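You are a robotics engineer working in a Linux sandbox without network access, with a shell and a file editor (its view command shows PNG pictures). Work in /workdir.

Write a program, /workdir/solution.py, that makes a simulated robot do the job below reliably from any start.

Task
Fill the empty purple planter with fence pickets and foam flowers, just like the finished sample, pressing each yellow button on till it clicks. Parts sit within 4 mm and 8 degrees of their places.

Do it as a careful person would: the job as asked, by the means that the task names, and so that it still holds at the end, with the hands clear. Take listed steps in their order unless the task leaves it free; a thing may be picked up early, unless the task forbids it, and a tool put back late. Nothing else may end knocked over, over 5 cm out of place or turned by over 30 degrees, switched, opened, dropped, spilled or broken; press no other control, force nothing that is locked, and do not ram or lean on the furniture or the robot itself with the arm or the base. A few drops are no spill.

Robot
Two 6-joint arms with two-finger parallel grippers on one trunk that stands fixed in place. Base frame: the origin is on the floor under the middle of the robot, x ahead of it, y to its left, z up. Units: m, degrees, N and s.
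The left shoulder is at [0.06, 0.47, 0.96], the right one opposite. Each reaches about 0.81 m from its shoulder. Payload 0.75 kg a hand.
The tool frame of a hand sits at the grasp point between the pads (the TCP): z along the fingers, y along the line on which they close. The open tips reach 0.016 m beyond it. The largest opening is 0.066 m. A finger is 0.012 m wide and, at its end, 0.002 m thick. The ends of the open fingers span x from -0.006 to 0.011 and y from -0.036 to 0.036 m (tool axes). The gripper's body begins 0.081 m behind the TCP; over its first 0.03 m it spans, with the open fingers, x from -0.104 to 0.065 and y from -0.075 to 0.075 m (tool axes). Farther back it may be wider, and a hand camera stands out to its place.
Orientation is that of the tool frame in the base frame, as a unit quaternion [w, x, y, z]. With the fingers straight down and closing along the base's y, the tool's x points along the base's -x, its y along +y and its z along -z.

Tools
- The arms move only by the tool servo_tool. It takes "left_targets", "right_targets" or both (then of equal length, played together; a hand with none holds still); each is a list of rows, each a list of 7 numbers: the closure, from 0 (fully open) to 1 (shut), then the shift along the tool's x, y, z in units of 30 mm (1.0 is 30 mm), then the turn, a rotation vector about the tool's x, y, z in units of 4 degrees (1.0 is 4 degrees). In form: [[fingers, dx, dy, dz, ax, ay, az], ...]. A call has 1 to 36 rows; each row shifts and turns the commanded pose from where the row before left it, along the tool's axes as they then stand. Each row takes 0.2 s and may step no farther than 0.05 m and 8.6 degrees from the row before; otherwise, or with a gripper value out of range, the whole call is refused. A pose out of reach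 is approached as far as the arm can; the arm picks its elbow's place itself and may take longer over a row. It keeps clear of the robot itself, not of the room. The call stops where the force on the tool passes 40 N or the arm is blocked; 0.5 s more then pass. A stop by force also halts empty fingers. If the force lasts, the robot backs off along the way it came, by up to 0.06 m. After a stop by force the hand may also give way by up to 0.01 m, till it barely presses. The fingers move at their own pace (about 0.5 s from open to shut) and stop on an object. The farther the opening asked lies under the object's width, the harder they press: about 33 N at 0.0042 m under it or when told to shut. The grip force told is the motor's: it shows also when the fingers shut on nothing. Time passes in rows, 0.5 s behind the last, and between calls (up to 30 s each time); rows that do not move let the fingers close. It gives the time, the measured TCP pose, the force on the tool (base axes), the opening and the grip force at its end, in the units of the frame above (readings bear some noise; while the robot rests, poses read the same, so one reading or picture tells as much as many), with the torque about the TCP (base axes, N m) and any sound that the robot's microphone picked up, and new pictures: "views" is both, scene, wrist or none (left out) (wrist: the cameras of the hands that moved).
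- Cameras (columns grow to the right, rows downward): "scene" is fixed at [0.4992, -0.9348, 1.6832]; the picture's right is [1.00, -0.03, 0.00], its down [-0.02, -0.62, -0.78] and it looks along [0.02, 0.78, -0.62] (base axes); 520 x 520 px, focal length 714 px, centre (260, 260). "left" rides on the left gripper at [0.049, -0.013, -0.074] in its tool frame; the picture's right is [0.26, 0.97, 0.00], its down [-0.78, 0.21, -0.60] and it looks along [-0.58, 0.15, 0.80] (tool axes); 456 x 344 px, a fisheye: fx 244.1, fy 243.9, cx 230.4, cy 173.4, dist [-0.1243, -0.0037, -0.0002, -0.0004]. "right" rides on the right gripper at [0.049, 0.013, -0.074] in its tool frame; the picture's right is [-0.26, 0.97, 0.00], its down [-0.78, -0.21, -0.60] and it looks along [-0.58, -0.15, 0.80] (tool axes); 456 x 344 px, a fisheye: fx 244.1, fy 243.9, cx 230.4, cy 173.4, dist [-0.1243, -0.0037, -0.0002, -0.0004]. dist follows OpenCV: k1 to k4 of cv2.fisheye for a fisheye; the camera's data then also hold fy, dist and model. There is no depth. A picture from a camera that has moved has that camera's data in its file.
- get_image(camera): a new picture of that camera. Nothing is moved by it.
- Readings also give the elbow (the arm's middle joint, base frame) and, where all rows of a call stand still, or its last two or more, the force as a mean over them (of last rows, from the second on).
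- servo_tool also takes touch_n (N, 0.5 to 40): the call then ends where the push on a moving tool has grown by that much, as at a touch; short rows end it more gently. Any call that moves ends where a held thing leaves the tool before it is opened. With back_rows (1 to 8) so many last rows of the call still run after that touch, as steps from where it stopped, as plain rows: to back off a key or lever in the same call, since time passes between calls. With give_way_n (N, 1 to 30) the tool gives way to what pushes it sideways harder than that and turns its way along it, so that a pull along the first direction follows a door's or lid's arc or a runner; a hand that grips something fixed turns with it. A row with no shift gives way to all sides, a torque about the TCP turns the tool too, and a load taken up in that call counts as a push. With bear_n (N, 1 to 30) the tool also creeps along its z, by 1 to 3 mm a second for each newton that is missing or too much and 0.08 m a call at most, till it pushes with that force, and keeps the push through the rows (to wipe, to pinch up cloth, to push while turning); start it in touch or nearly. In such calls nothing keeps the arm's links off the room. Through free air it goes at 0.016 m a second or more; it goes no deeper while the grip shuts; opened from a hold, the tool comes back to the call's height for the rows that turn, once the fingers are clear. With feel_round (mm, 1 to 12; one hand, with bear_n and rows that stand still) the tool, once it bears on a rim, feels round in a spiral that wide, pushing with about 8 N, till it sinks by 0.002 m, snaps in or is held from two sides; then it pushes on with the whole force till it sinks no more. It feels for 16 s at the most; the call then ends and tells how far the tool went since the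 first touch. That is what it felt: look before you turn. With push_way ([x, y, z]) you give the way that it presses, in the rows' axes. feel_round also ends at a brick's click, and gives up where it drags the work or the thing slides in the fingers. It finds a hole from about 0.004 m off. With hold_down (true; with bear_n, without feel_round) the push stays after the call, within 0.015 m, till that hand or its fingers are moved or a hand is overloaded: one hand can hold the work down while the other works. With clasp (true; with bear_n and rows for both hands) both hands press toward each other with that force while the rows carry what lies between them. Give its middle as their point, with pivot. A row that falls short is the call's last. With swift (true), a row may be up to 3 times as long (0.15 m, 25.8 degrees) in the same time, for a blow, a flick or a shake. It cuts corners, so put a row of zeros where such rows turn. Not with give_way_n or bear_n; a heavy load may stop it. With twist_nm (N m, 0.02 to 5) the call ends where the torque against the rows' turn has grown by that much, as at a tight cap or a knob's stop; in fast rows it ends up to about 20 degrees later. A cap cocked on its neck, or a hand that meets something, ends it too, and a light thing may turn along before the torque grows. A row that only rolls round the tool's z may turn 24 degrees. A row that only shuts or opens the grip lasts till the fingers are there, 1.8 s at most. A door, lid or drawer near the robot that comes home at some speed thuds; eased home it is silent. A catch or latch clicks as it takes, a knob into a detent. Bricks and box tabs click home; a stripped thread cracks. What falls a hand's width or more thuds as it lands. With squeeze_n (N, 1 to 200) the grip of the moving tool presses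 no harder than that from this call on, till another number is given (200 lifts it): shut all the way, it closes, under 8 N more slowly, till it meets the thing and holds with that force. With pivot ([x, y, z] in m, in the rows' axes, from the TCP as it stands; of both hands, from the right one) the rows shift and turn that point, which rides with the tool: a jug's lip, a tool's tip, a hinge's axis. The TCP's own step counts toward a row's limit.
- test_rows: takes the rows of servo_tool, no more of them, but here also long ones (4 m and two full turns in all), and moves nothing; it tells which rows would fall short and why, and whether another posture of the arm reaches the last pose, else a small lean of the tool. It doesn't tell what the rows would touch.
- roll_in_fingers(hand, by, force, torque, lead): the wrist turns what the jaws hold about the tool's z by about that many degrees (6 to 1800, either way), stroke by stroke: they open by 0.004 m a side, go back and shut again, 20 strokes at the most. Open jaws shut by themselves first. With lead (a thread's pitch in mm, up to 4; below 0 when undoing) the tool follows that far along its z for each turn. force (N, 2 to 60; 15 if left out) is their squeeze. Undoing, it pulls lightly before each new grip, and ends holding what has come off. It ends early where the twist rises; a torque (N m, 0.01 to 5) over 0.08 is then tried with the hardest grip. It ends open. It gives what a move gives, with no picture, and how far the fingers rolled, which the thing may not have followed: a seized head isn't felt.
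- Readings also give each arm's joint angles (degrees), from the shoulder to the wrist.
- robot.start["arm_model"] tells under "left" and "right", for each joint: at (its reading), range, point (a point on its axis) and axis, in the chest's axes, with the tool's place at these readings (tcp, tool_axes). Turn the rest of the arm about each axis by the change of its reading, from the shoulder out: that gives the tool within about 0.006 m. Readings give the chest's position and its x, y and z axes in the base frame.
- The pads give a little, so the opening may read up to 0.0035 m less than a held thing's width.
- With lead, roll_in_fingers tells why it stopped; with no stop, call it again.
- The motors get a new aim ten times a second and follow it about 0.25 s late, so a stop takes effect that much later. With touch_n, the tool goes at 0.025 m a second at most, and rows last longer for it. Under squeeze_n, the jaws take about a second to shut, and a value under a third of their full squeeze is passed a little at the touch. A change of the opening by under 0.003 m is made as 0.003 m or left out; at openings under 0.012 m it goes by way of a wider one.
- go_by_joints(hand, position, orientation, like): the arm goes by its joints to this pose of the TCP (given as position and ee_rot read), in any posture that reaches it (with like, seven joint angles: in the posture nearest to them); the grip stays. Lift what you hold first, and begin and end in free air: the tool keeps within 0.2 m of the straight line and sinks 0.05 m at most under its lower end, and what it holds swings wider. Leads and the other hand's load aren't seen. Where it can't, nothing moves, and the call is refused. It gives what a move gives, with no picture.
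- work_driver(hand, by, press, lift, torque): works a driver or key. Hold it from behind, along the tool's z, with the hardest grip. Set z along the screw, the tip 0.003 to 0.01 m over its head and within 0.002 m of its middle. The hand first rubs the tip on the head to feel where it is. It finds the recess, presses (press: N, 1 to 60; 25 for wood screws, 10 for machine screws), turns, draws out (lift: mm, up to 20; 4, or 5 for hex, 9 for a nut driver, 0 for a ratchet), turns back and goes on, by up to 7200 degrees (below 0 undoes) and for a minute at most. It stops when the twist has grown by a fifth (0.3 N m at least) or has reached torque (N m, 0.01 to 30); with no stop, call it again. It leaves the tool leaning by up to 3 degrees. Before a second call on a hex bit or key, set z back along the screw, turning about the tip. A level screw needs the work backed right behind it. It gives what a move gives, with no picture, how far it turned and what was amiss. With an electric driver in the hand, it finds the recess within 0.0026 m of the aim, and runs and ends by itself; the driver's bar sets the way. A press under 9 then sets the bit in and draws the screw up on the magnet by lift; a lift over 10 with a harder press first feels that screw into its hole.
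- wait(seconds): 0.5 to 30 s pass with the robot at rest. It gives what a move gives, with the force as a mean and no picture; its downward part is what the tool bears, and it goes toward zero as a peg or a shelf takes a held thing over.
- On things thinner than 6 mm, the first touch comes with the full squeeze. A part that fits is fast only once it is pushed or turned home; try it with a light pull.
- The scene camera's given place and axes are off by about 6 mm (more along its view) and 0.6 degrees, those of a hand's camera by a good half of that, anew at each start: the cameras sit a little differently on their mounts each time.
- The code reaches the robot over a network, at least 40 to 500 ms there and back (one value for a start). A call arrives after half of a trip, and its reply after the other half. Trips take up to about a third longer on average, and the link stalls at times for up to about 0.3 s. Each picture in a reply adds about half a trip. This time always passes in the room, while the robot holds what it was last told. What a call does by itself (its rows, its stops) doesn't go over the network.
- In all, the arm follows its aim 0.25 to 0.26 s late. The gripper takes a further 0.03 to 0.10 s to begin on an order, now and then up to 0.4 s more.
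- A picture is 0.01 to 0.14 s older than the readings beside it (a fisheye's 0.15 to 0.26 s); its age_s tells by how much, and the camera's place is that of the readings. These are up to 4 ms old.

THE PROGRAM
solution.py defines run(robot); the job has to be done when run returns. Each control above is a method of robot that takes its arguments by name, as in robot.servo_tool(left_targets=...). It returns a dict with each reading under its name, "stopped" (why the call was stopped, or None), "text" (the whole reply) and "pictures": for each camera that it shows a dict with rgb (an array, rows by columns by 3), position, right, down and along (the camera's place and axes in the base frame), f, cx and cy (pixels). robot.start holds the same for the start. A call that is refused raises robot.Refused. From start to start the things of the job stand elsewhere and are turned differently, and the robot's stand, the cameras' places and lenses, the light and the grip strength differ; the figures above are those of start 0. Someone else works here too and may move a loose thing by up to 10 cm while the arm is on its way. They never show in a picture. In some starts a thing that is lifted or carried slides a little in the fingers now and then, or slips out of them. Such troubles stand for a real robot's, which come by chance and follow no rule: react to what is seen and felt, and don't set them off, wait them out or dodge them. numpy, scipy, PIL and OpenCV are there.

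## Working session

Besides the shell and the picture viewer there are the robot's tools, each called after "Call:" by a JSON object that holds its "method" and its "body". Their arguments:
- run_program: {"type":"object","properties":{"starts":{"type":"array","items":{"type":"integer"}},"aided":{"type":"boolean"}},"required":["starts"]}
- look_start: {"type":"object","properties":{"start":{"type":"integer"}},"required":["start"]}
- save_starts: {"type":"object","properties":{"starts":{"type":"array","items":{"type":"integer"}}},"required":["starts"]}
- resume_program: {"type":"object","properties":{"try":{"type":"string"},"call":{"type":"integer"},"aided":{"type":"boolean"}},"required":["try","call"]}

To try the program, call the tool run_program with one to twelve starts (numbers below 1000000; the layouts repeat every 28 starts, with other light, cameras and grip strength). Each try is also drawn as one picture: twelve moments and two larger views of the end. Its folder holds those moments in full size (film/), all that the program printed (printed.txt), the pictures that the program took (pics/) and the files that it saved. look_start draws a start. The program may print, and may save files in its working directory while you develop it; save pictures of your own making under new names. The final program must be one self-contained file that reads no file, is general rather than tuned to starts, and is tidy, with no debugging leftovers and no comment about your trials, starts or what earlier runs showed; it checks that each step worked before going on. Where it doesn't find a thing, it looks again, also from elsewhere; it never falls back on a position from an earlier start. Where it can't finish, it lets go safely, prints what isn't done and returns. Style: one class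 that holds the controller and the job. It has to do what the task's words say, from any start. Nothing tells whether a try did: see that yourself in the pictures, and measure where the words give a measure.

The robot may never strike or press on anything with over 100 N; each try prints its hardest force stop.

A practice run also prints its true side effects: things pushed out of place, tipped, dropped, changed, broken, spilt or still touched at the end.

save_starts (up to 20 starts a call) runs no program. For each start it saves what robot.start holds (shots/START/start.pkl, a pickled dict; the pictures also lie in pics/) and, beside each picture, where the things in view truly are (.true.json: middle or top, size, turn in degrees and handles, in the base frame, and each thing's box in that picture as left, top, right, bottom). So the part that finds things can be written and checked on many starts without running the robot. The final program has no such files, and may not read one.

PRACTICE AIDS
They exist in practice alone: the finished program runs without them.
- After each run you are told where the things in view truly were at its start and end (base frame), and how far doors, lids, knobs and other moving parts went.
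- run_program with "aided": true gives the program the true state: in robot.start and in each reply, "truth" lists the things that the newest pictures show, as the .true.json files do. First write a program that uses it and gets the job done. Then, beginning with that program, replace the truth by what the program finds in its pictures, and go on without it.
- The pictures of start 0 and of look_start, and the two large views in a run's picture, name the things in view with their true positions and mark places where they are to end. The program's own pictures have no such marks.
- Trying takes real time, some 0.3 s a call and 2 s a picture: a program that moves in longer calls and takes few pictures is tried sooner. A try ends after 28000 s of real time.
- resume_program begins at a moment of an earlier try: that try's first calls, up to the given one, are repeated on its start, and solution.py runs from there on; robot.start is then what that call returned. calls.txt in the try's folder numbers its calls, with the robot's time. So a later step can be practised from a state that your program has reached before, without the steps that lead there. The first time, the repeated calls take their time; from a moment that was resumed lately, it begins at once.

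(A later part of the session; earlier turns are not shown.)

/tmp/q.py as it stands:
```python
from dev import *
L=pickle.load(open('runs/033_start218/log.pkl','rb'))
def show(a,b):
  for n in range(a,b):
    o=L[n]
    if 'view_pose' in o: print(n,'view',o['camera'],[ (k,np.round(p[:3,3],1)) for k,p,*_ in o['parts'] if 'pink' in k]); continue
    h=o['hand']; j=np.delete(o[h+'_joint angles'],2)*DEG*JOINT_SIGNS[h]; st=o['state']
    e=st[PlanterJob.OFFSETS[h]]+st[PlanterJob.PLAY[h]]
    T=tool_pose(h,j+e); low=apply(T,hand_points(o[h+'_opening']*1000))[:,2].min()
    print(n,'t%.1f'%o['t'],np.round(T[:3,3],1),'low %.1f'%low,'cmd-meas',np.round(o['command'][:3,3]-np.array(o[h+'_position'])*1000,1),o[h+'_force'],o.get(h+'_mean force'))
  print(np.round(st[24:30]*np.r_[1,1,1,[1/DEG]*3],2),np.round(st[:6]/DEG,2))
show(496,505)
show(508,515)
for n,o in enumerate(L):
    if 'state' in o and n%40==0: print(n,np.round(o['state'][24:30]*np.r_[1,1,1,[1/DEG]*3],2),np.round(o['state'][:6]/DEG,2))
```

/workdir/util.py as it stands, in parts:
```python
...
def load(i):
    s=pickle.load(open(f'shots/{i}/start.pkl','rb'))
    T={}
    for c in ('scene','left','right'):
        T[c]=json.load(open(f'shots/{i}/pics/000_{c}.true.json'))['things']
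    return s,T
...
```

```bash
cd /workdir && PYTHONPATH=.:$PYTHONPATH python3 /tmp/q.py
```

```text
496 view left [('pink blossom', array([351.8, 460.3, 852. ])), ('pink blossom', array([340., 108., 760.]))]
497 t615.6 [352.3 103.2 797. ] low 779.6 cmd-meas [-3.   4.8 -6.9] [2.8, -2.4, 4.7] [2.11, -2.44, 4.61]
498 view left [('pink blossom', array([351. , 460.7, 852. ])), ('pink blossom', array([349. , 104.7, 759.6]))]
499 t616.7 [352.  101.3 796.8] low 779.3 cmd-meas [-4.9  3.8 -7. ] [2.6, -2.5, 5.0] None
500 t618.1 [352.3 101.3 781.1] low 763.6 cmd-meas [-4.2  5.3 -9.3] [4.4, -5.3, 13.2] None
501 view left [('pink blossom', array([351. , 460.7, 852. ])), ('pink blossom', array([348.9, 104.4, 757.9]))]
502 t619.1 [352.1 101.6 780.7] low 763.2 cmd-meas [ -3.    5.6 -14.8] [-1.3, 2.9, 19.6] None
503 t620.1 [352.1 101.6 781.5] low 764.0 cmd-meas [0.6 0.2 3.9] [-2.9, 3.5, -1.5] None
504 t621.8 [352.3 100.9 781.9] low 764.3 cmd-meas [0.5 0.4 3.7] [-2.0, 2.5, -1.3] [-2.64, 2.91, -1.51]
[-2.51  1.83  6.35 -0.68  0.22 -0.72] [ 1.    0.04 -1.14 -2.12  2.65  0.4 ]
508 view left [('pink blossom', array([350.8, 460.7, 852. ])), ('pink blossom', array([348.6, 104.3, 757.9]))]
509 t629.4 [349.6 100.8 797.4] low 778.7 cmd-meas [-1.2 -0.1 -3.5] [-7.6, 12.1, 3.1] None
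510 t630.8 [349.9 102.1 781.7] low 763.0 cmd-meas [ -2.5   4.7 -10. ] [-2.1, 2.0, 12.5] None
511 view left [('pink blossom', array([350.8, 460.7, 852. ])), ('pink blossom', array([348.4, 102.8, 756.8]))]
512 t631.8 [350.5 101.7 781.9] low 763.1 cmd-meas [ -2.8   5.  -15.8] [-3.7, 3.2, 22.4] None
513 t632.8 [349.7 101.6 781.8] low 763.0 cmd-meas [ 0.3 -1.4  3.1] [-3.2, 4.1, -2.4] None
514 t634.5 [349.9 101.3 782.2] low 763.4 cmd-meas [ 0.2 -1.   2.8] [-1.2, 2.1, -2.3] [-2.35, 2.86, -1.86]
[-2.5   1.82  6.34 -0.69  0.21 -0.72] [ 0.99  0.02 -1.11 -2.12  2.64  0.38]
0 [-2.91  2.31  8.5  -0.08  0.04 -0.89] [0. 0. 0. 0. 0. 0.]
40 [-2.77  1.61  8.64 -0.47 -0.09 -1.11] [ 1.27  0.76 -2.81 -2.51  4.13  1.18]
80 [-2.69  1.53  8.41 -0.57 -0.09 -1.09] [ 1.11  0.16 -1.73 -2.49  3.47  0.94]
120 [-2.77  1.54  8.06 -0.6   0.01 -1.04] [ 0.86  0.12 -1.57 -2.31  3.12  0.91]
160 [-2.78  1.51  8.01 -0.63  0.03 -1.04] [ 0.86  0.14 -1.57 -2.29  3.06  0.89]
200 [-2.78  1.53  7.97 -0.63  0.04 -1.03] [ 0.87  0.14 -1.57 -2.27  3.04  0.9 ]
240 [-2.78  1.53  7.96 -0.63  0.04 -1.03] [ 0.87  0.14 -1.57 -2.26  3.04  0.9 ]
280 [-2.78  1.55  7.95 -0.62  0.04 -1.02] [ 0.87  0.14 -1.57 -2.26  3.03  0.9 ]
320 [-2.81  1.44  7.65 -0.75  0.13 -1.  ] [ 0.9   0.22 -1.58 -2.19  2.8   0.94]
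360 [-2.81  1.4   7.62 -0.78  0.13 -1.  ] [ 0.9   0.2  -1.52 -2.18  2.72  0.97]
400 [-2.75  1.57  7.35 -0.75  0.12 -0.91] [ 0.9   0.13 -1.36 -2.19  2.73  0.75]
440 [-2.68  1.67  7.03 -0.7   0.15 -0.85] [ 0.91  0.13 -1.34 -2.16  2.73  0.67]
480 [-2.66  1.68  7.02 -0.69  0.14 -0.85] [ 0.93  0.11 -1.31 -2.16  2.73  0.65]
520 [-2.43  1.78  6.28 -0.7   0.17 -0.72] [ 1.   -0.04 -1.   -2.12  2.65  0.32]
560 [-2.13  1.58  6.08 -0.7   0.07 -0.76] [ 1.03 -0.19 -0.76 -2.16  2.65  0.29]
600 [-2.09  1.6   6.03 -0.69  0.05 -0.75] [ 1.01 -0.23 -0.7  -2.16  2.66  0.25]
640 [-2.07  1.61  6.02 -0.69  0.05 -0.74] [ 1.02 -0.24 -0.68 -2.16  2.65  0.24]
680 [-2.05  1.57  5.76 -0.69  0.11 -0.73] [ 1.04 -0.22 -0.66 -2.1   2.58  0.19]
720 [-1.89  1.64  5.48 -0.68  0.09 -0.67] [ 1.04 -0.32 -0.5  -2.12  2.59  0.04]
```

```bash
cd /workdir && head -30 runs/033_start218/dbg.txt | cut -c1-220; cat src/30_see.py
```

```text
7 discover planter
11 discover planter right 0.99/251 (454,82,796,-72)
11   track 4 right planter True 0.87 62 0.2 [-3.16 -0.01 -0.19  0.01 -0.05 -0.02]
15   track 6 right planter True 0.97 100 1.7 [-0.99  0.82  0.38  0.6   0.19  0.21]
28   track 11 left planter True 0.92 166 1.89 [ 0.48  1.01 -0.29 -0.25 -0.65  0.  ]
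31   track 13 left planter None 0.0 0  [0. 0. 0. 0. 0. 0.]
34   track 15 left planter None 0.0 0  [0. 0. 0. 0. 0. 0.]
37   refind 0.28 0.31 118 [-9.47 -4.17 -1.83]
37 discover holder right 0.67/147 (436,-122,784,-90) scene 0.67/79 (446,-120,779,-90)
37   refind 0.65 0.67 79 [ 8.8   1.09 -3.16]
37   track 17 left holder None 0.0 0  [0. 0. 0. 0. 0. 0.]
37   track 17 left holder None 0.0 0  [0. 0. 0. 0. 0. 0.]
37   track 17 left holder True 0.74 46 0.49 [-0.15 -0.47  0.14  0.01  0.42 -0.34]
37   track 17 left holder False 0.55 74  [0. 0. 0. 0. 0. 0.]
37   refind 0.55 0.54 74 [-0.62 -1.01  0.25]
37   track 17 right holder True 0.71 62 0.32 [-0.59 -0.03  1.41  0.15 -0.21  0.03]
37   track 17 right holder True 0.63 147 1.12 [ 0.47 -0.17  0.02  0.    0.3  -0.18]
37 discover sample right 0.68/115 (366,397,801,-80) scene 0.66/197 (373,411,796,-80)
37   refind 0.66 0.66 197 [6.27 5.76 1.43]
37   track 17 left sample False 0.42 264  [0. 0. 0. 0. 0. 0.]
37   refind 0.41 0.43 264 [ 0.76  7.02 -3.23]
37   track 17 left sample False 0.43 224  [0. 0. 0. 0. 0. 0.]
37   refind 0.43 0.44 225 [ 0.85  5.47 -1.76]
37   track 17 left sample True 0.68 133 6.1 [-0.02  1.53 -1.7  -0.71 -0.95 -0.1 ]
37   track 17 left sample None 0.88 25  [0. 0. 0. 0. 0. 0.]
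37   track 17 right sample None 0.91 11  [0. 0. 0. 0. 0. 0.]
37   track 17 right sample None 0.0 0  [0. 0. 0. 0. 0. 0.]
52   track 19 left planter True 0.94 51 6.19 [ 0.73  2.85 -2.42 -0.02 -0.21  0.01]
52   track 19 left sample False 0.46 236  [0. 0. 0. 0. 0. 0.]
52   refind 0.19 0.18 226 [ -1.5  -46.2   -5.13]

    # ------------------------------------------------------------ seeing

    def picture(self, camera, needed=None):
        """A new view from a camera at rest, calibrated on the racks that it shows."""
        reply = self.robot.get_image(camera=camera)
        self.log.append(dict(self.log[-1] if self.log else self.robot.start, **reply))  #DBG
        view = self.make_view(camera, reply["pictures"][camera])
        self.register(view, needed)
        self.log[-1].update(view_pose=view.pose, camera=camera, state=self.state.copy(), racks=[(r.kind, self.pose_of(r), 0) for r in self.racks.values()], parts=[(p.kind, self.pose_of(p), p.sunk) for p in self.parts if p.pose is not None], fits=[])  #DBG
        return view

    def register(self, view, needed=None):
        """Tracks the racks in a view; one that is needed or in plain sight is searched if it has gone."""
        self.place_camera(view)
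        if "planter" in self.racks:
            self.balance(view)
        for name, rack in sorted(self.racks.items(), key=lambda item: (item[0] != "planter", item[1] is not needed)):
            if name in view.tracked:
                continue
            self.last_fit = None  #DBG
            found = self.track(view, rack)
            if self.last_fit is not None:  #DBG
                self.say("  track", len(self.log) - 1, view.camera, name, found, self.last_fit.share, self.last_fit.count, getattr(self.last_fit, "chi", ""), getattr(self.last_fit, "surprise", np.zeros(6)) * np.r_[1, 1, 1, [1 / DEG] * 3])  #DBG
            middle = project(view, self.pose_of(rack)[:3, 3])
            if found is False and (rack is needed or in_picture(view, middle, 30)):
                found = self.refind(view, rack)
            view.tracked[name] = found

    def look_at(self, hand, point, turn=0.0, needed=None, height=235, back=25):
        """A view of a point from well above, with the hand turned that many degrees off the arm's line."""
        heading = np.arctan2(*(point - SHOULDERS[hand])[1::-1]) + turn * DEG
        rotation = tool_rotation(heading, 0)
        pose = frame(rotation, (*(point + back * rotation[:, 0])[:2], TABLE + height))
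        self.travel(hand, self.ascent(hand, within_reach(hand, pose, point))[-1])
        return self.picture(hand, needed)

    def discover(self, name, views, searched):
        """Adds a rack from the best fit in the searched views and tracks it in all views."""
        if name in self.racks:
            return
        rack = Record(name=name, kind="holder" if name == "holder" else "planter", place=self.PLACE[name])
        found = []
        for view in searched:
            self.place_camera(view)
            for fit in self.rack_candidates(view, rack):
                if fit.share > (0.85 if name == "planter" else 0.45 if name == "sample" else 0.55):
                    if name == "planter" or (self.blooms if name == "sample" else self.sprouts)(view, fit.pose):
                        found.append((fit, view))
        found.sort(key=lambda pair: (pair[1].camera not in HANDS, -(pair[0].share - 0.4) * np.sqrt(pair[0].count)))
        self.say("discover", name, *["%s %.2f/%d (%d,%d,%d,%d)" % (v.camera, f.share, f.count, *f.pose[:3, 3], yaw_of(f.pose) / DEG) for f, v in found[:5]])  #DBG
        for fit, view in found[:3]:
            if self.adopt(view, rack, fit):
                self.racks[name], view.tracked[name] = rack, True
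                for other in views[::-1]:
                    self.register(other)
                return

    @staticmethod
    def blooms(view, pose):
        """Whether a planter at that pose has flowers."""
        shape = RACKS["planter"]
        heads = [(x, shape.hole_y, length - shape.hole_depth - 7) for x in HOLE_X for length, _ in STEMS.values()]
        pixels = project(view, apply(pose, np.array(heads)[:, None] + ring(14, 0)))
        shares = [sample(colour_map(view, colour), pixels).mean(1).max() for _, colour in BLOSSOMS.values()]
        return np.median(shares) > 0.35

    @staticmethod
    def sprouts(view, pose):
        """Whether a holder at that pose has stems."""
        shafts = apply(pose, np.array([[(x, RACKS["holder"].hole_y, z) for z in range(10, 40, 5)] for x in HOLE_X]))
        green = cv2.dilate(colour_map(view, "green"), np.ones((7, 7)))
        return np.median(sample(green, project(view, shafts)).mean(1)) > 0.5

    def evidence(self, views, kind, pose, sunk=0):
        """How much of the outline of a part at about that pose these views bear out."""
        total = 0.0
        for view in views:
            found = best_shift(view, kind, pose, grid(3, 3, 0, step=1.5), view.fingers, sunk)
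            total += (found.score - 0.25) * found.weight
        return total

    def add_part(self, kind, spot, sample=False):
        part = Record(kind=kind, carrier=spot.carrier, x=spot.x, pose=spot.pose, sunk=spot.sunk, sample=sample,
                      failures=[], searches=0, last_seen=None)
        self.parts.append(part)
        return part

    def read_sticks(self, views, rack):
        """The kinds and spots of the pickets and stems that stand in a rack, from left to right."""
        found, sticks = {}, []
        for kinds, row, leans in ((2 * list(PICKETS), SLOT_X, (0, -4, 4)), (list(STEMS), HOLE_X, (0,))):
            for kind, x, lean in product(set(kinds), row, leans):
                spot = self.station(rack, x)
                spot.pose = turned(spot.pose, np.array([lean * DEG, 0, 0]), spot.pose[:3, 3] + spot.sunk / 2 * UP)
                score = self.evidence(views, kind, self.spot_pose(spot), spot.sunk)
                if score > found.get((kind, x), (-np.inf,))[0]:
                    found[kind, x] = score, spot
            order = max(permutations(kinds), key=lambda order: sum(found[key][0] for key in zip(order, row)))
            sticks += [(kind, found[kind, x][1]) for kind, x in zip(order, row)]
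        self.say("sticks", rack.name, *["%s%d:%d" % (k[0] + k.split()[1][0], x, v[0]) for (k, x), v in found.items()])  #DBG
        return sticks

    def read_sample(self, views):
        """Sets the goals after the sample."""
        sample = self.racks["sample"]
        flowers = {}
        for x, stem, blossom in product(HOLE_X, STEMS, BLOSSOMS):
            pose = self.spot_pose(self.station(sample, x)) @ flat_pose(0, 0, PARTS[stem][0] - PIN, 0)
            flowers[x, stem, blossom] = pose, self.evidence(views, blossom, pose)
        stems, blossoms = max(product(permutations(STEMS), permutations(BLOSSOMS)),
                              key=lambda pair: sum(flowers[key][1] for key in zip(HOLE_X, *pair)))
        self.goals = [self.goal(kind, spot.x) for kind, spot in self.read_sticks(views, sample) if kind in PICKETS]
        for x, stem, blossom in zip(HOLE_X, stems, blossoms):
            yaw = max(np.arange(-30, 30, 5) * DEG,
                      key=lambda yaw: self.evidence(views, blossom, flowers[x, stem, blossom][0] @ frame(about(2, yaw))))
            self.say("flower", x, stem, blossom, flowers[x, stem, blossom][1], yaw / DEG, sorted(int(v[1]) for k, v in flowers.items() if k[0] == x)[-2])  #DBG
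            self.goals.append(self.goal(stem, x))
            self.goals.append(self.goal(blossom, x, stem, yaw, self.goals[-1]))
            self.goals.append(self.goal("button", x, stem, 0, self.goals[-1]))
        for goal in self.goals:
            self.add_part(goal.kind, Record(**{**vars(goal), "carrier": sample}), sample=True)

    def find_on_table(self, views, kind, count, least=0.3):
        """Spots at which parts of a kind lie that are not yet accounted for, the likeliest first."""
        for view in views:
            self.place_camera(view)
        screens = [self.screens(view, racks=True) for view in views]
        spots = []
        for x, y, yaw, score in sightings(views, screens, kind, least):
            self.say("table", kind, x, y, score)  #DBG
            outside = 0 if self.area is None else -cv2.pointPolygonTest(self.area, (x, y), True)
            way = min(np.linalg.norm(shoulder[:2] - (x, y)) for shoulder in SHOULDERS.values())
            if score < least + np.clip(outside - 20, 0, 55) / 110 or way > 725:  # the clutter beyond may look alike
                continue
            if any(ghost == kind and np.linalg.norm(place - (x, y)) < 14 for ghost, place in self.ghosts):
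                continue
            yaws = np.arange(0, 60, 10) * DEG if kind in BLOSSOMS else (yaw, yaw + np.pi) if kind in STICKS else (0,)
            pose = max((lying_pose(kind, x, y, yaw) for yaw in yaws), key=lambda pose: self.evidence(views, kind, pose))
            spots.append(Record(carrier=None, x=None, pose=pose, sunk=0))
            if len(spots) == count:
                break
        return spots

    def find_propped(self, views, kind, centre):
        """Spots near a point at which a part may lie on or lean against something."""
        screens = [self.screens(view, racks=True) for view in views]
        half, spots = PARTS[kind][0] / 2, []
        known = [apply(self.pose_of(part), half * UP) for part in self.parts if part.kind == kind and part.pose is not None]
        for middle in islice(sightings_in_space(views, screens, kind, centre), 3):
            rolls = np.arange(0, 180, 30) if kind in PICKETS else np.arange(0, 60, 15) if kind in BLOSSOMS else [0]
            poses = [middle @ frame(about(0, flip) @ about(2, roll * DEG)) @ frame(origin=-half * UP)
                     for flip in ((0, np.pi) if kind in STICKS else (0,)) for roll in rolls]
            pose = max(poses, key=lambda pose: self.evidence(views, kind, pose))
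            prior = spread(5, 7, lever=pose[:3, 3] - middle[:3, 3])
            for view, outlines in 2 * list(zip(views, screens)):
                fit = fit_edges(view, kind, pose, prior, [*self.screens(view)], reaches=(4, 3, 2))
                if fit.share > 0.4:
                    pose, prior = fit.pose, np.linalg.inv(np.linalg.inv(prior) + 0.1 * fit.information)
            self.say("propped", kind, middle[:3, 3], apply(pose, half * UP), pose[:3, 2])  #DBG
            if all(np.linalg.norm(apply(pose, half * UP) - other) > 12 for other in known):
                spots.append(Record(carrier=None, x=None, pose=pose, sunk=0))
        return spots

    def tour(self, views, shift=0):
        """Adds views of the whole work area from both hands and from the fixed camera."""
        stops = {"right": ((-160, 0), (60, 20), (-40, -35)), "left": ((80, 0), (130, 40), (330, 0), (450, -30))}
        for hand in ("right", "left"):
            for y, turn in stops[hand]:
                views.append(self.look_at(hand, np.array([400.0 + shift, y + shift, TABLE + 30]), turn + shift))
                self.calibrate_mount(views[-1])
                self.discover("planter", views, views[-1:])
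        self.travel("left", PARKING["left"])
        views.append(self.picture("scene"))
        return views

    def find_rack(self, hand, rack):
        """Looks for a rack that has gone out of sight, from ever farther places."""
        middle = self.pose_of(rack)[:3, 3]
        for shift, turn in (((0, 0), 0), ((0, 0), 45), ((-60, 70), 0), ((-60, -70), 0), ((70, 0), -30)):
            if self.look_at(hand, middle + (*shift, 0), turn, rack, 265).tracked[rack.name]:
                return
        self.travel(hand, PARKING[hand])
        if not self.picture("scene", rack).tracked[rack.name]:
            raise Setback("the %s can't be seen" % rack.name)

    def search(self, part):
        """Looks for a lost part from all sides of where it was last seen, or else everywhere."""
        if part.searches % 2 == 0 and part.last_seen is not None:
            point, hand = part.last_seen * (1, 1, 0) + TABLE * UP, HANDS[int(part.last_seen[1] < 0)]
            self.grip(hand, FULL_OPENING)
            views = [self.look_at(hand, point, turn + 9 * part.searches, height=200, back=back)
                     for turn, back in ((-85, 85), (-35, 100), (0, 0), (30, 100), (80, 85))]
            propped = self.find_propped(views, part.kind, point)
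        else:
            views, propped = self.tour([], (0, 35, -35)[part.searches % 3]), []
        self.ghosts = self.ghosts if part.searches < 2 else []
        part.searches += 1
        spots = self.find_on_table(views, part.kind, 3)
        spots += [goal for goal in self.goals if goal.kind == part.kind and goal.part is None
                  and (goal.below.part if goal.below else self.is_free(goal))]
        spots += [spot for spot in self.relay_spots(part.kind) if spot.carrier is not None and self.is_free(spot)]
        found = []
        for spot, trust in [(spot, 1) for spot in spots] + [(spot, 0.75) for spot in propped]:
            trial = Record(**{**vars(spot), "kind": part.kind})
            score = sum(self.locate(view, trial) or 0 for view in views)
            ends = apply(self.pose_of(trial), np.outer((0, PARTS[part.kind][0]), UP))
            way = 0 if part.last_seen is None else np.linalg.norm((ends.mean(0) - part.last_seen)[:2])
            way += 3 * max(-cv2.pointPolygonTest(self.area, ends.mean(0)[:2].tolist(), True), 0)
            self.say("search", part.kind, ends.mean(0), score, way)  #DBG
            if score > 9 and not any(np.linalg.norm(ends - other.ends, axis=1).max() < 7 for other in found):
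                found.append(Record(merit=trust * score * np.exp(-way / 250), spot=spot, pose=self.pose_of(trial), ends=ends))
        if found:
            best = max(found, key=lambda candidate: candidate.merit)
            self.book(part, best.spot, best.pose)
            self.say("FOUND", part.kind, best.ends.mean(0), np.arccos(best.pose[2, 2]) / DEG, best.spot.x, best.merit)  #DBG
            part.searches = 0
            if part.kind == "button" and best.spot.carrier is not None:  # it has only fallen onto the pin
                best.spot.part = None

    def survey(self):
        """Finds the racks, what stands in them and what lies on the table."""
        for hand in HANDS:
            self.calibrate_mount(self.make_view(hand, self.robot.start["pictures"][hand]))
        for shift in (0, 35, -35):
            views = self.tour([], shift)
            for name in self.PLACE if "planter" in self.racks else ():
                self.discover(name, views, views)
            for name in ("sample", "holder") if len(self.racks) == 3 else ():
                middle = self.pose_of(self.racks[name])[:3, 3]
                views += [self.look_at(HANDS[int(middle[1] < 0)], middle, turn, self.racks[name]) for turn in (25, -15)]
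                if name == "holder" and not any(self.sprouts(view, self.pose_of(self.racks[name])) for view in views[-2:]):
                    del self.racks[name]
            if len(self.racks) == 3:
                break
        else:
            raise Setback("the planter, the sample or the holder can't be found")
        for view in views:
            self.place_camera(view)
        self.read_sample(views)
        for kind, spot in self.read_sticks(views, self.racks["holder"]):
            self.add_part(kind, spot)
        for kind, count in [(blossom, 1) for blossom in BLOSSOMS] + [("button", 3)]:
            spots = self.find_on_table(views, kind, count)
            for spot in spots + [Record(carrier=None, x=None, pose=None, sunk=0)] * (count - len(spots)):
                self.add_part(kind, spot)
        places = [self.pose_of(part)[:2, 3] for part in self.parts if part.pose is not None]
        self.area = cv2.convexHull(np.float32(places))
```

```bash
cd /workdir && sed -n 328,730p src/00_head.py
```

```text
def bulk_of(kind, pose):
    """Balls (x, y, z, radius) that fill a part and whatever it overhangs."""
    top = PARTS[kind][0]
    if kind in PICKETS:
        balls = [(x, 0, z, 3) for x in (-7, 0, 7) for z in np.arange(top - 3 - abs(x), 0, -12)]
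    elif kind in STEMS:
        balls = [(0, 0, top - 2, 3)] + [(0, 0, z, 8) for z in np.arange(top - PIN - 4, 0, -11)]
    elif kind in BLOSSOMS:
        balls = [(x, y, z, 8) for x, y in petal_centres() for z in np.arange(2, min(TABLE - pose[2, 3], 0), -14)]
    else:
        balls = [(0, 0, 4, 9)]
    balls = np.array(balls, float)
    return np.c_[apply(pose, balls[:, :3]), balls[:, 3]]


def gaps_to_hand(points, opening):
    """About how far points in the tool frame are from the hand."""
    x, y, z = np.moveaxis(points.astype(np.float32), -1, 0)
    back = np.maximum(17.5 - z, 0)
    excess = [abs(x - 3.6 + 0.045 * back) - np.minimum(5.3 + 0.295 * back, 27),
              abs(y) - opening / 2 - np.minimum(1.2 + 0.45 * back, 28), abs(z + 26) - 43.5]
    squares = sum(np.maximum(side, 0) ** 2 for side in excess)
    for low, high in HAND_BOXES:
        excess = [np.maximum(abs(value - middle) - half, 0) for value, middle, half
                  in zip((x, y, z), (low + high) / 2, (high - low) / 2)]
        squares = np.minimum(squares, sum(side ** 2 for side in excess))
    return np.sqrt(squares)


def hand_points(opening):
    """Points on the lower side of the hand, in the tool frame."""
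    fingers = [(x, side * (opening / 2 + 1.2 + 0.45 * back), 17.3 - back) for back in (0, 8, 17, 27, 38)
               for x in (9 + 0.25 * back, -1.5 - 0.34 * back) for side in (-1, 1)]
    return np.vstack([fingers, HAND_CORNERS, [(x, y, -70) for x in (-22, 22) for y in (-38, 38)]])


def gaps_to_rack(points, kind, pose):
    local = apply(invert(pose), points)
    excess = np.concatenate([abs(local[..., :2]) - np.array(RACKS[kind].size[:2]) / 2, local[..., 2:]], -1)
    return np.linalg.norm(np.maximum(excess, 0), axis=-1) + np.minimum(excess.max(-1), 0)


def crowding(gaps):
    return 6 * (np.maximum(12 - gaps, 0) / 10) ** 2 + 20 * np.maximum(2 - gaps, 0)


def posture_cost(joints):
    """How awkward a posture is: a stretched elbow reads forces badly, a straight wrist turns over."""
    angles = np.moveaxis(joints / DEG, -1, 0)
    cost = (4 * (np.maximum(50 - angles[2], 0) / 18) ** 2 + 3 * (np.maximum(angles[1] - 59, 0) / 7) ** 2
            + 1.5 * (np.maximum(38 - angles[4], 0) / 15) ** 2 + 0.5 * (angles[3] / 90) ** 2 + 0.6 * (angles[5] / 150) ** 4)
    return np.where(np.all((joints > JOINT_LOW) & (joints < JOINT_HIGH), -1), cost, np.inf)


def within_reach(hand, pose, pivot):
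    """The tool pose, leant toward the shoulder about a point as far as it takes to reach it."""
    axis = unit(np.cross(pivot - SHOULDERS[hand], UP))
    poses = turned(pose, np.arange(0, 60, 0.5)[:, None] * DEG * axis, pivot)
    joints = joints_for(hand, poses)
    return poses[np.argmax((joints[:, 2] > JOINT_LOW[2]) & (joints[:, 1] < JOINT_HIGH[1]))]


# ---------------------------------------------------------------- pictures

def pixels_of(view, points):
    """The pixels of points given in the camera's frame."""
    radius = np.maximum(np.hypot(points[..., 0], points[..., 1]), 1e-9)
    angle = np.arctan2(radius, points[..., 2])
    if view.dist is None:
        reach = np.tan(np.minimum(angle, 1.4))
    else:
        reach = np.where(angle < 1.4, angle * np.polyval([*view.dist[::-1], 1], angle ** 2), 3)
    return view.centre + view.focal * points[..., :2] * (reach / radius)[..., None]


def project(view, points):
    return pixels_of(view, (points - view.pose[:3, 3]) @ view.pose[:3, :3])


def on_plane(view, pixels, height):
    """Where the rays through these pixels meet a level plane."""
    offsets = (np.asarray(pixels, float) - view.centre) / view.focal
    reach = np.linalg.norm(offsets, axis=-1)
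    if view.dist is None:
        angle = np.arctan(reach)
    else:
        table = np.linspace(0, 1.45, 300)
        angle = np.interp(reach, table * np.polyval([*view.dist[::-1], 1], table ** 2), table)
    rays = np.concatenate([unit(offsets) * np.sin(angle)[..., None], np.cos(angle)[..., None]], -1)
    rays = rays @ view.pose[:3, :3].T
    return view.pose[:3, 3] + rays * ((height - view.pose[2, 3]) / np.minimum(rays[..., 2:], -1e-3))


def in_picture(view, pixels, border=4):
    size = np.array(view.rgb.shape[1::-1])
    inside = np.all((pixels >= border) & (pixels < size - 1 - border), -1)
    if view.dist is not None:
        inside &= np.linalg.norm(pixels - view.centre, axis=-1) < 222 - border
    return inside


def sample(image, pixels):
    """Interpolated picture values at an array of pixels."""
    flat = pixels.reshape(-1, 2).astype(np.float32)
    padded = np.resize(flat, (-(-len(flat) // 1000) * 1000, 2)).reshape(-1, 1000, 2)
    values = cv2.remap(image, padded, None, cv2.INTER_LINEAR, borderMode=cv2.BORDER_REPLICATE)
    return values.reshape(-1, *image.shape[2:])[:len(flat)].reshape(pixels.shape[:-1] + image.shape[2:])


def membership(rgb, colour):
    hsv = cv2.cvtColor(rgb.reshape(-1, 1, 3).astype(np.float32) / 255, cv2.COLOR_RGB2HSV).reshape(rgb.shape)
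    hues, saturations, values = COLOURS[colour]
    middle = np.mean(hues)
    hue = (hsv[..., 0] - middle + 180) % 360 - 180 + middle
    score = 1
    for value, (low, high), soft in ((hue, hues, 8), (hsv[..., 1], saturations, 0.08), (hsv[..., 2], values, 0.08)):
        if high - low < 360:
            score = score * np.clip(0.5 + np.minimum(value - low, high - value) / soft, 0, 1)
    return score.astype(np.float32)


def likeness(rgb, colour):
    """How well colours (0 to 255) belong to a class, from 0 to 1."""
    score = membership(rgb, colour)
    if colour in ("red", "orange", "pink"):  # in bright light their red is cut off
        lost = rgb * (0.25, 0, 0) * np.clip((rgb[..., :1] - 225) / 25, 0, 1)
        return np.maximum(score, membership(rgb + lost, colour))
    return score * (1 - membership(rgb, "lavender")) if colour == "white" else score


def colour_map(view, colour):
    if colour not in view.maps:
        view.maps[colour] = likeness(cv2.GaussianBlur(view.rgb, (0, 0), 0.6), colour)
    return view.maps[colour]


def walk(view, corners, spacing):
    """Points about evenly spaced in the picture along a closed outline, with their directions."""
    steps = np.roll(corners, -1, 0) - corners
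    pixels = project(view, corners)
    lengths = np.minimum(np.linalg.norm(np.roll(pixels, -1, 0) - pixels, axis=1), 500) + 1e-6
    ends = np.cumsum(lengths)
    count = max(int(ends[-1] / spacing), 6)
    marks = (np.arange(count) + 0.5) * ends[-1] / count
    side = np.searchsorted(ends, marks)
    share = 1 - (ends[side] - marks) / lengths[side]
    return corners[side] + share[:, None] * steps[side], unit(steps[side])


def silhouettes(view, pieces):
    """The outlines of convex pieces as the camera sees them, clockwise in the picture."""
    outlines = []
    for corners in pieces:
        rays = unit(corners - view.pose[:3, 3])
        ahead = unit(rays.mean(0))
        right = unit(np.cross(ahead, (0.31, 0.83, 0.47)))
        flat = rays @ np.c_[right, np.cross(ahead, right)] / np.maximum(rays @ ahead, 0.05)[:, None]
        outlines.append(corners[cv2.convexHull(flat.astype(np.float32), returnPoints=False)[:, 0]])
    return outlines


def covered(view, outline, points, margin):
    """Which points are seen within a convex outline that is widened by an angle."""
    rays = outline - view.pose[:3, 3]
    inward = unit(np.cross(rays, np.roll(rays, -1, 0)))
    return np.all(unit(points - view.pose[:3, 3]) @ inward.T > -margin, 1)


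def finger_pieces(opening):
    corners = np.vstack([FINGER_TIP, FINGER_FAR, FINGER_NEAR, FINGER_ROOT]) + (0, opening / 2, 0)
    return [corners, corners * (1, -1, 1)]


def finger_edges(opening):
    """Points and directions along those edges of the fingers that the hand's camera sees sharply."""
    points, directions = [], []
    for side in (-1, 1):
        near_tip, far_tip, far, near = finger_pieces(opening)[0][:4] * (1, side, 1)
        for start, end, count in ((near_tip, far_tip, 4), (far_tip, far, 12), (near, near_tip, 10)):
            points.append(start + np.linspace(0.15, 0.85, count)[:, None] * (end - start))
            directions.append(np.tile(-side * unit(end - start), (count, 1)))
    return np.vstack(points), np.vstack(directions)


def facing(view, pose, points, directions):
    """How squarely the edges of a stick face toward its foot (1) or its head (-1) in the picture."""
    pixels, normals = edge_normals(view, points, directions)
    return np.sum(unit(project(view, points - pose[:3, 2]) - pixels) * normals, 1)


def is_plain(view, foot, higher):
    """Whether a picket's colour runs down to the pixel of its foot without a step, at which it would truly end."""
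    line = foot + np.outer(np.arange(2.5, np.clip(np.linalg.norm(higher - foot), 8, 26)), unit(higher - foot))
    colours = sum(sample(view.rgb, line + (side, 0)) for side in (-1, 0, 1)) / 3
    steps = (colours[4:] + colours[3:-1] - colours[1:-3] - colours[:-4]) / 2
    return np.linalg.norm(steps - 0.6 * steps.mean(1, keepdims=True), axis=1).max() < 17


def edge_points(view, kind, pose, sunk=0, spacing=3.0):
    """Points and directions along a thing's edges; its own colour lies to their right.

    A stick may be sunk into a rack by some millimetres, a blossom between the fingers that squash it."""
    if kind == "fingers":
        points, directions = finger_edges(view.opening)
        return apply(pose, points), directions @ pose[:3, :3].T
    pieces = [piece[piece[:, 2] == 0] if kind in RACKS else piece for piece in pieces_of(kind, sunk)]
    outlines = [] if kind in BLOSSOMS else silhouettes(view, [apply(pose, piece) for piece in pieces])
    scale = (1 - sunk / BLOSSOM_WIDTH * (kind in BLOSSOMS), 1, 1)
    found = [walk(view, apply(pose, marking * scale), spacing) for marking in markings_of(kind)]
    for outline in outlines:
        points, directions = walk(view, outline, spacing / 3)
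        free = np.arange(len(points)) % 3 == 0
        if kind in STICKS and not sunk:  # the short edges across it tell much
            free |= abs(facing(view, pose, points, directions)) > 0.7
        for other in outlines:
            if other is not outline:
                free &= ~covered(view, other, points, 0.003)
        if sunk:  # the rim of a hole is no edge of the stick in it
            free &= apply(invert(pose), points)[:, 2] > sunk + 0.5
        if kind in RACKS:  # the two edges of a narrow side face can't be told apart
            pixels, normals = edge_normals(view, points, directions)
            side = np.sum((project(view, points - RACKS[kind].size[2] * UP) - pixels) * normals, 1)
            free &= (side < 0.5) | (side > 8)
        found.append((points[free], directions[free]))
    return [np.vstack(column) for column in zip(*found)]


def edge_normals(view, points, directions):
    """The pixels of edge points and the outward normals there."""
    pixels = project(view, points)
    along = unit(project(view, points + 0.1 * directions) - pixels)
    return pixels, along[:, ::-1] * (1, -1)


def find_edges(view, pixels, normals, kind, reach, faded):
    """The offsets along the normals at which the colour ends, and whether such an edge was seen.

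    At the faded points a stick may look grey, as it mirrors what it stands on, and a rack white with glare."""
    offsets = np.arange(-reach - 3, reach + 3.01, 0.5)
    line = pixels[:, None] + offsets[:, None] * normals[:, None]
    across = normals[:, None, ::-1] * (0.8, -0.8)
    profile = sum(sample(view.rgb, line + side * across) for side in (-1, 0, 1)) / 3
    slope = np.linalg.norm(gaussian_filter1d(profile, 1.4, axis=1, order=1, mode="nearest"), axis=2)
    gain = np.clip(175 / (profile.max((1, 2), keepdims=True) + 1), 1, 2 if kind in PARTS else 1)  # for shadows
    own, brightness = likeness(profile * gain, colour_of(kind)), profile.sum(2) + 1
    if faded.any():
        own = np.maximum(own, faded[:, None] * likeness(profile, "glare" if kind in RACKS else "dull"))
    inside, outside = np.maximum(own[:, :-12], own[:, 3:-9]), np.minimum(own[:, 12:], own[:, 9:-3])
    if kind in RACKS or kind in BLOSSOMS:  # a top ends at its darker side faces as well
        outside = outside * np.minimum(brightness[:, 10:-2] / brightness[:, 2:-10], 1) ** 4
    before, here, after = slope[:, 5:-7], slope[:, 6:-6], slope[:, 7:-5]
    score = np.sqrt(here) * inside * (1 - 0.7 * outside) * (here >= before) * (here >= after) * (here > 2.5)
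    best = np.argmax(score * np.exp(-0.5 * (offsets[6:-6] / (1.2 * reach)) ** 2), 1)
    before, here, after, score = (value[np.arange(len(best)), best] for value in (before, here, after, score))
    fine = 0.25 * (before - after) / np.minimum(before - 2 * here + after, -1e-6)
    return offsets[6:-6][best] + np.clip(fine, -0.25, 0.25), score > 0.7


def colour_of(kind):
    return "dark" if kind == "fingers" else RACKS[kind].colour if kind in RACKS else PARTS[kind][1]


def hidden(view, points, screens):
    """Which points lie behind one of the screens, which are the outlines of other things."""
    found = np.zeros(len(points), bool)
    distances = np.linalg.norm(points - view.pose[:3, 3], axis=1)
    for outline in screens:
        behind = distances > np.linalg.norm(outline - view.pose[:3, 3], axis=1).min()
        behind &= points[:, 2] < outline[:, 2].max() - 0.5
        if behind.any():
            found |= behind & covered(view, outline, points, 2 / view.focal[0])
    return found


def best_shift(view, kind, pose, shifts, screens=(), sunk=0):
    """Shifts a thing so that its edges lie best on its colour's borders.

    The score is the mean contrast there; the weight grows with the length of the edges in view."""
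    points, directions = edge_points(view, kind, pose, sunk, spacing=4.0)
    every = 1 + len(points) // 150
    points, directions = points[::every], directions[::every]
    if not len(points):
        return Record(pose=pose, score=0.0, weight=0)
    _, normals = edge_normals(view, points, directions)
    pixels = project(view, points + shifts[:, None])
    image, reach = colour_map(view, colour_of(kind)), 2.0 if view.camera in HANDS else 1.4
    contrast = sample(image, pixels - reach * normals) - sample(image, pixels + reach * normals)
    counted = in_picture(view, pixels) & ~hidden(view, points, screens)
    scores = np.sum(contrast * counted, 1) / (0.8 * counted.sum(1) + 0.2 * len(points))
    best = np.argmax(scores - 1e-3 * np.linalg.norm(shifts, axis=1))
    return Record(pose=shifted(pose, shifts[best]), score=scores[best], weight=every * counted[best].sum())


@lru_cache(50)
def grid(*spans, step):
    """Shifts that fill a box with these half widths."""
    return np.array(list(product(*[np.arange(-(span // step), span // step + 1) * step for span in spans])), float)


def fit_edges(view, kind, pose, prior, screens=(), sunk=0, reaches=(5, 3, 2), expected=None):
    """Lays a thing's edges on those in the picture; prior is the covariance of the expected pose."""
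    expected = pose if expected is None else expected
    stiffness = np.linalg.inv(prior)
    result = Record(pose=pose, information=np.zeros((6, 6)), count=0, share=0.0, foot=0.0)
    for reach in reaches:
        points, directions = edge_points(view, kind, pose, sunk, 1.5 if kind == "pin" else 3.0)
        pixels, normals = edge_normals(view, points, directions)
        free = in_picture(view, pixels) & ~hidden(view, points, screens)
        free &= np.maximum(*sample(view.rgb, pixels + 3 * normals * [[[1]], [[-1]]]).max(2)) > 32  # not in the dark
        if free.sum() < 6:
            break
        local, pixels, normals = apply(invert(pose), points[free]), pixels[free], normals[free]
        foot = (local[:, 2] < 0.1) & (facing(view, pose, points[free], directions[free]) > 0.7)
        faded = local[:, 2] < sunk + FADING.get(kind, -np.inf)
        faded |= (kind in STICKS) & (apply(invert(view.tool), points[free])[:, 2] < 0)  # in the hand's shadow
        offsets, seen = find_edges(view, pixels, normals, kind, reach, faded)
        targets = pixels + offsets[:, None] * normals
        for scale in (reach, reach * 0.6, reach * 0.45):
            points = apply(pose, local)
            pixels = project(view, points)
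            errors = np.sum((targets - pixels) * normals, 1)
            slopes = np.sum((project(view, points + 0.01 * np.eye(3)[:, None]) - pixels) * normals, 2).T / 0.01
            jacobian = np.c_[slopes, np.cross(points - pose[:3, 3], slopes)]
            weights = seen / (1 + (errors / scale) ** 2) ** 2 / 0.7 ** 2
            # Blur makes a thin part look thicker or thinner all round, which tells nothing of its distance.
            common = (kind in STICKS) * weights @ jacobian / (weights.sum() + 1 / BLUR ** 2)
            weighted = (jacobian - common).T * weights
            information = weighted @ jacobian
            step = np.linalg.solve(information + stiffness, weighted @ errors - stiffness @ twist_between(expected, pose))
            pose = nudged(pose, step)
        matched = seen & (abs(errors) < 1.0)
        result = Record(pose=pose, information=information, count=len(local), share=matched.mean(),
                        foot=matched[foot].sum() / max(foot.sum(), 3))
        result.dbg = (targets, seen, matched, errors)  #DBG
        if result.foot and kind in PICKETS:
            result.foot *= is_plain(view, pixels[foot].mean(0), project(view, apply(pose, 45 * UP)))
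    return result


def colour_share(views, screens, colour, points, caution):
    """How much of a colour the views show at those of the points that are not under one of their screens."""
    total, weights = np.zeros((2, *points.shape[:-1]), np.float32)
    for view, outlines in zip(views, screens):
        pixels, tops = project(view, points), np.zeros(view.rgb.shape[:2], np.float32)
        for outline in sorted(outlines, key=lambda outline: outline[:, 2].max()):
            cv2.fillPoly(tops, [np.int32(project(view, walk(view, outline, 4)[0]))], outline[:, 2].max())
        rays = view.pose[:3, 3] - points
        distances = np.linalg.norm(rays, axis=-1)
        weight = np.minimum(view.focal[0] / distances * (np.maximum(rays[..., 2], 0) / distances) ** 1.5, 1) ** 2
        weight *= in_picture(view, pixels) * (points[..., 2] > sample(tops, pixels) + 1)
        total += weight * sample(colour_map(view, colour), pixels)
        weights += weight
    return total / (weights + caution)


def sightings(views, screens, kind, least):
    """Yields x, y, yaw and score of patches that have a thing's colour and outline, the best first."""
    if kind in RACKS:
        length, width, height = RACKS[kind].size
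        core, margin, strictness = (length / 2 - 8, width / 2 - 8, 5), 11, 0.7
    elif kind in STICKS:
        height, radius = 4, 7 if kind in PICKETS else 3
        core, margin, strictness = (PARTS[kind][0] / 2 - radius - 3, 0, radius), 6.5, 1.5
    else:
        height, core, margin, strictness = 7, (0, 0, 17 if kind in BLOSSOMS else 6), 9, 1.5
    points = np.stack(np.meshgrid(*[np.arange(*span, MAP_STEP) for span in WORK_AREA], TABLE + height, indexing="ij"), -1)
    image, points = colour_share(views, screens, colour_of(kind), points[:, :, 0], 0.005), points.reshape(-1, 3)
    half = (np.hypot(*core[:2]) + core[2] + margin + 8) // MAP_STEP
    offsets = np.meshgrid(*[np.arange(-half, half + 1) * MAP_STEP] * 2, indexing="ij")
    yaws, responses = np.arange(0, np.pi, 6 * DEG if core[0] else np.pi), []
    for yaw in yaws:
        along, across = abs(np.tensordot(about(2, -yaw)[:2, :2], offsets, 1))
        distance = np.hypot(np.maximum(along - core[0], 0), np.maximum(across - core[1], 0)) - core[2]
        inside, around = distance <= 0, (distance > margin) & (distance < margin + 6)
        responses.append(cv2.filter2D(image, -1, np.float32(inside / inside.sum() - strictness * around / around.sum())))
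    scores, yaws = np.max(responses, 0).ravel(), yaws[np.argmax(responses, 0)].ravel()
    while scores.max() > least:
        best = np.argmax(scores)
        yield *points[best, :2], yaws[best], scores[best]
        scores[np.linalg.norm(points - points[best], axis=1) < max(16, 0.8 * core[0] + 1.5 * core[2])] = -1


def sightings_in_space(views, screens, kind, centre):
    """Yields poses at any height and slant around a point of the table that are filled with a part's colour."""
    step, half = 3, PARTS[kind][0] / 2
    points = (grid(150, 150, 54, step=step) + centre + 56 * UP).reshape(101, 101, 37, 3)
    share = colour_share(views, screens, colour_of(kind), points, 0.15) ** 2
    share = gaussian_filter(share, 0.6) - 0.8 * gaussian_filter(share, 4)
    body = np.linspace(-0.9, 0.9, 13)[:, None] * half * UP if kind in STICKS else ring(15 if kind in BLOSSOMS else 4, 0, count=12)
    slants = [(heading, tilt) for tilt in np.arange(0, 91, 6) * DEG
              for heading in np.linspace(0, 2 * np.pi, int(60 * np.sin(tilt)) + 1, endpoint=False)]
    rotations = np.array([about(2, heading) @ about(1, tilt) for heading, tilt in slants])
    seeds = np.array(np.unravel_index(np.argsort(-share.ravel())[:1500], share.shape)).T
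    if kind in BLOSSOMS:  # its eye has another colour
        seeds = np.unique((seeds[:500, None] + grid(3, 3, 0, step=3)).reshape(-1, 3), axis=0)[:2500]
    cells = seeds[:, None, None] + np.swapaxes(rotations @ body.T, 1, 2) / step
    scores = map_coordinates(share, np.moveaxis(cells, -1, 0), order=1).mean(2)
    best, scores, middles = scores.argmax(1), scores.max(1), points[0, 0, 0] + seeds * step
    while scores.max() > 0.12:
        index = np.argmax(scores)
        yield frame(rotations[best[index]], middles[index])
        scores[np.linalg.norm(middles - middles[index], axis=1) < max(half, 20)] = 0
```

```bash
cd /workdir && cat dev.py && cat > /tmp/q.py <<'E'
from dev import *
import glob
for run in sorted(glob.glob('runs/03[23]_*')+glob.glob('runs/029_*')):
    try: L=pickle.load(open(run+'/log.pkl','rb'))
    except Exception as e: print(run,e); continue
    S=[o['state'] for o in L if 'state' in o]
    t=[o['t'] for o in L if 'state' in o]
    i=np.searchsorted(t,65)
    print(run[5:], 'L',np.round(S[0][24:27],1),np.round(S[i][24:27],1),np.round(S[-1][24:27],1),'R',np.round(S[0][30:33],1),np.round(S[i][30:33],1),np.round(S[-1][30:33],1))
    del L
E
PYTHONPATH=.:$PYTHONPATH python3 /tmp/q.py
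```

```text
import glob,pickle,json,sys,os,time
import numpy as np,cv2,util
np.set_printoptions(precision=2,suppress=True,linewidth=200)
def source(extra=()):
    return ''.join(open(f).read() for f in sorted(glob.glob('/workdir/src/[0-9]*.py'))+list(extra))
open('/workdir/lib.py','w').write(source())
from lib import *
PlanterJob.say=lambda self,*w:print(*[np.round(x,2) if isinstance(x,(np.ndarray,float)) else x for x in w])
def draw(view,items,scale=2,gamma=.75,crop=None):
    """items: (kind,pose,sunk) or fit"""
    im=cv2.resize((255*(view.rgb[...,::-1]/255.)**gamma).astype(np.uint8),None,fx=scale,fy=scale,interpolation=cv2.INTER_CUBIC)
    def dot(p,c):
        x,y=np.round((p+.5)*scale-.5).astype(int)
        if 0<=x<im.shape[1] and 0<=y<im.shape[0]: cv2.circle(im,(int(x),int(y)),1 if scale>2 else 0,c,-1) if scale!=2 else cv2.rectangle(im,(int(x),int(y)),(int(x)+1,int(y)+1),c,-1)
    for it in items:
        if isinstance(it,tuple):
            for p in project(view,edge_points(view,*it)[0]): dot(p,(0,255,255))
        elif hasattr(it,'dbg'):
            t,seen,m,e=it.dbg
            for p,s,k in zip(t,seen,m): dot(p,(0,255,0) if k else (0,0,255) if s else (255,0,255))
    if crop is not None:
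        x0,y0,x1,y1=[int(max(0,c)*scale) for c in crop];im=im[y0:y1,x0:x1]
    return im
def job_at(start): return PlanterJob(Record(start=start))
029_start206 L [ 0.8  0.9 -1.1] [ 1.   1.  -0.8] [ 1.   1.7 -0.5] R [ 2.2  2.2 -3.5] [ 2.   2.1 -3.8] [ 2.1  2.  -3.4]
029_start207 L [ 2.7 -1.2  0.8] [ 2.9 -1.1  0.8] [ 3.  -0.5  1. ] R [-1.3 -1.8  4.8] [-1.  -1.8  5. ] [-1.1 -1.9  5. ]
029_start209 L [ 1.8 -6.3 -2.7] [ 2.  -6.4 -2.5] [ 1.9 -6.2 -2.5] R [-0.5  1.8 -0.6] [-0.5  1.9 -0.6] [-0.7  2.3 -0.2]
029_start212 L [ 7.2 -4.7 -4.6] [ 7.4 -4.9 -4.5] [ 7.  -5.1 -4.3] R [-3.1  0.1 10.7] [-3.   0.1 10.8] [-3.   0.5 11.1]
029_start213 L [-2.4 -0.7 -1. ] [-2.  -0.6 -0.7] [-2.  -0.3 -0.8] R [ 0.8 -4.5  4.9] [ 1.1 -4.7  5.2] [ 1.1 -4.6  5. ]
029_start214 L [ 2.7 -5.5 -8.2] [ 3.2 -5.8 -7.7] [ 2.9 -5.9 -7.5] R [-2.2 -0.8  4.3] [-2.2 -1.   4.3] [-2.4 -1.2  4.1]
029_start215 L [ 1.6 -1.7 -6.3] [ 1.7 -1.9 -6.2] [ 1.8 -2.  -5.9] R [ 4.   0.4 -3.8] [ 4.1 -0.  -4. ] [ 4.   0.3 -4. ]
029_start216 L [-2.1 -1.3  0. ] [-1.8 -1.6  0.5] [-2.  -1.4  0.6] R [-0.1 -2.5  0.3] [ 0.1 -2.4  0.5] [-0.1 -2.2  0.2]
032_start14 L [-7.  -1.7  0.1] [-7.1 -1.9  0.3] [-7.1 -2.   0.4] R [ 1.  -1.6 -1.9] [ 1.4 -1.6 -1.5] [ 1.1 -1.4 -1.4]
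032_start229 L [ 3.7 -3.5 -2.9] [ 3.8 -3.5 -2.8] [ 3.7 -3.8 -2.6] R [-3.9  2.   4.7] [-3.6  1.8  4.9] [-3.8  2.3  4.8]
032_start230 L [-0.5 -1.7  1.6] [-0.3 -1.8  1.7] [-0.3 -1.9  1.5] R [ 0.8 -0.1  3.2] [ 1.1 -0.4  3.4] [ 1.1 -0.5  3.4]
032_start231 L [-3.5 -0.2 -1.2] [-3.6 -0.3 -1.1] [-3.7 -0.3 -1. ] R [-0.5  0.8  2.7] [-0.3  0.4  2.6] [-0.5  0.7  2.6]
032_start232 L [ 2.3 -4.2 -4.7] [ 2.1 -4.4 -5. ] [ 1.8 -4.2 -4.6] R [-1.5  0.4  3.4] [-1.2  0.6  3.8] [-1.5  0.8  3.6]
032_start233 L [ 0.6  3.5 -1.3] [ 0.7  3.4 -1.4] [ 0.8  3.7 -1.4] R [1.1 0.9 0.1] [1.  1.2 0. ] [0.8 0.8 0.1]
032_start234 L [ 4.5  1.1 -4.8] [ 4.7  0.5 -4.3] [ 4.1  0.5 -4.5] R [0.6 4.2 3.4] [0.9 4.1 3.5] [0.9 4.3 3.6]
032_start235 L [ 3.2  0.5 -2.8] [ 3.   0.3 -2.9] [ 2.8  0.7 -2.9] R [-2.3  0.5 -0.8] [-1.8  0.1 -0.5] [-2.  -0.1 -0.5]
033_start218 L [-2.9  2.3  8.5] [-2.9  1.9  8.7] [-1.9  1.7  5.4] R [-3.2 -0.5  4.6] [-2.8 -0.7  4.9] [-2.8 -0.6  4.8]
033_start232 L [ 2.3 -4.2 -4.7] [ 2.1 -4.3 -5. ] [ 1.9 -4.2 -4.6] R [-1.5  0.4  3.4] [-1.3  0.7  3.7] [-1.6  0.6  3.7]
033_start233 L [ 0.6  3.5 -1.3] [ 0.8  3.2 -1.2] [ 0.7  3.8 -1.3] R [1.1 0.9 0.1] [1.  1.1 0.2] [ 0.9  0.6 -0. ]
033_start236 L [ 3.2  1.3 -2.5] [ 3.5  1.4 -2.3] [ 3.4  1.5 -2.1] R [-5.1  0.7  2.7] [-4.6  0.4  3.4] [-5.1  0.6  3.2]
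033_start237 L [ 1.1  2.9 -7. ] [ 1.3  2.8 -6.9] [ 1.4  3.  -6.8] R [-3.  -0.4  3.3] [-2.7 -0.3  3.6] [-3.  -0.   3.8]
033_start238 L [-3.8  2.3  6.4] [-3.7  2.1  6.7] [-3.9  2.1  6.8] R [-1.   1.   1.2] [-0.4  1.1  1.8] [-0.6  1.3  1.8]
```

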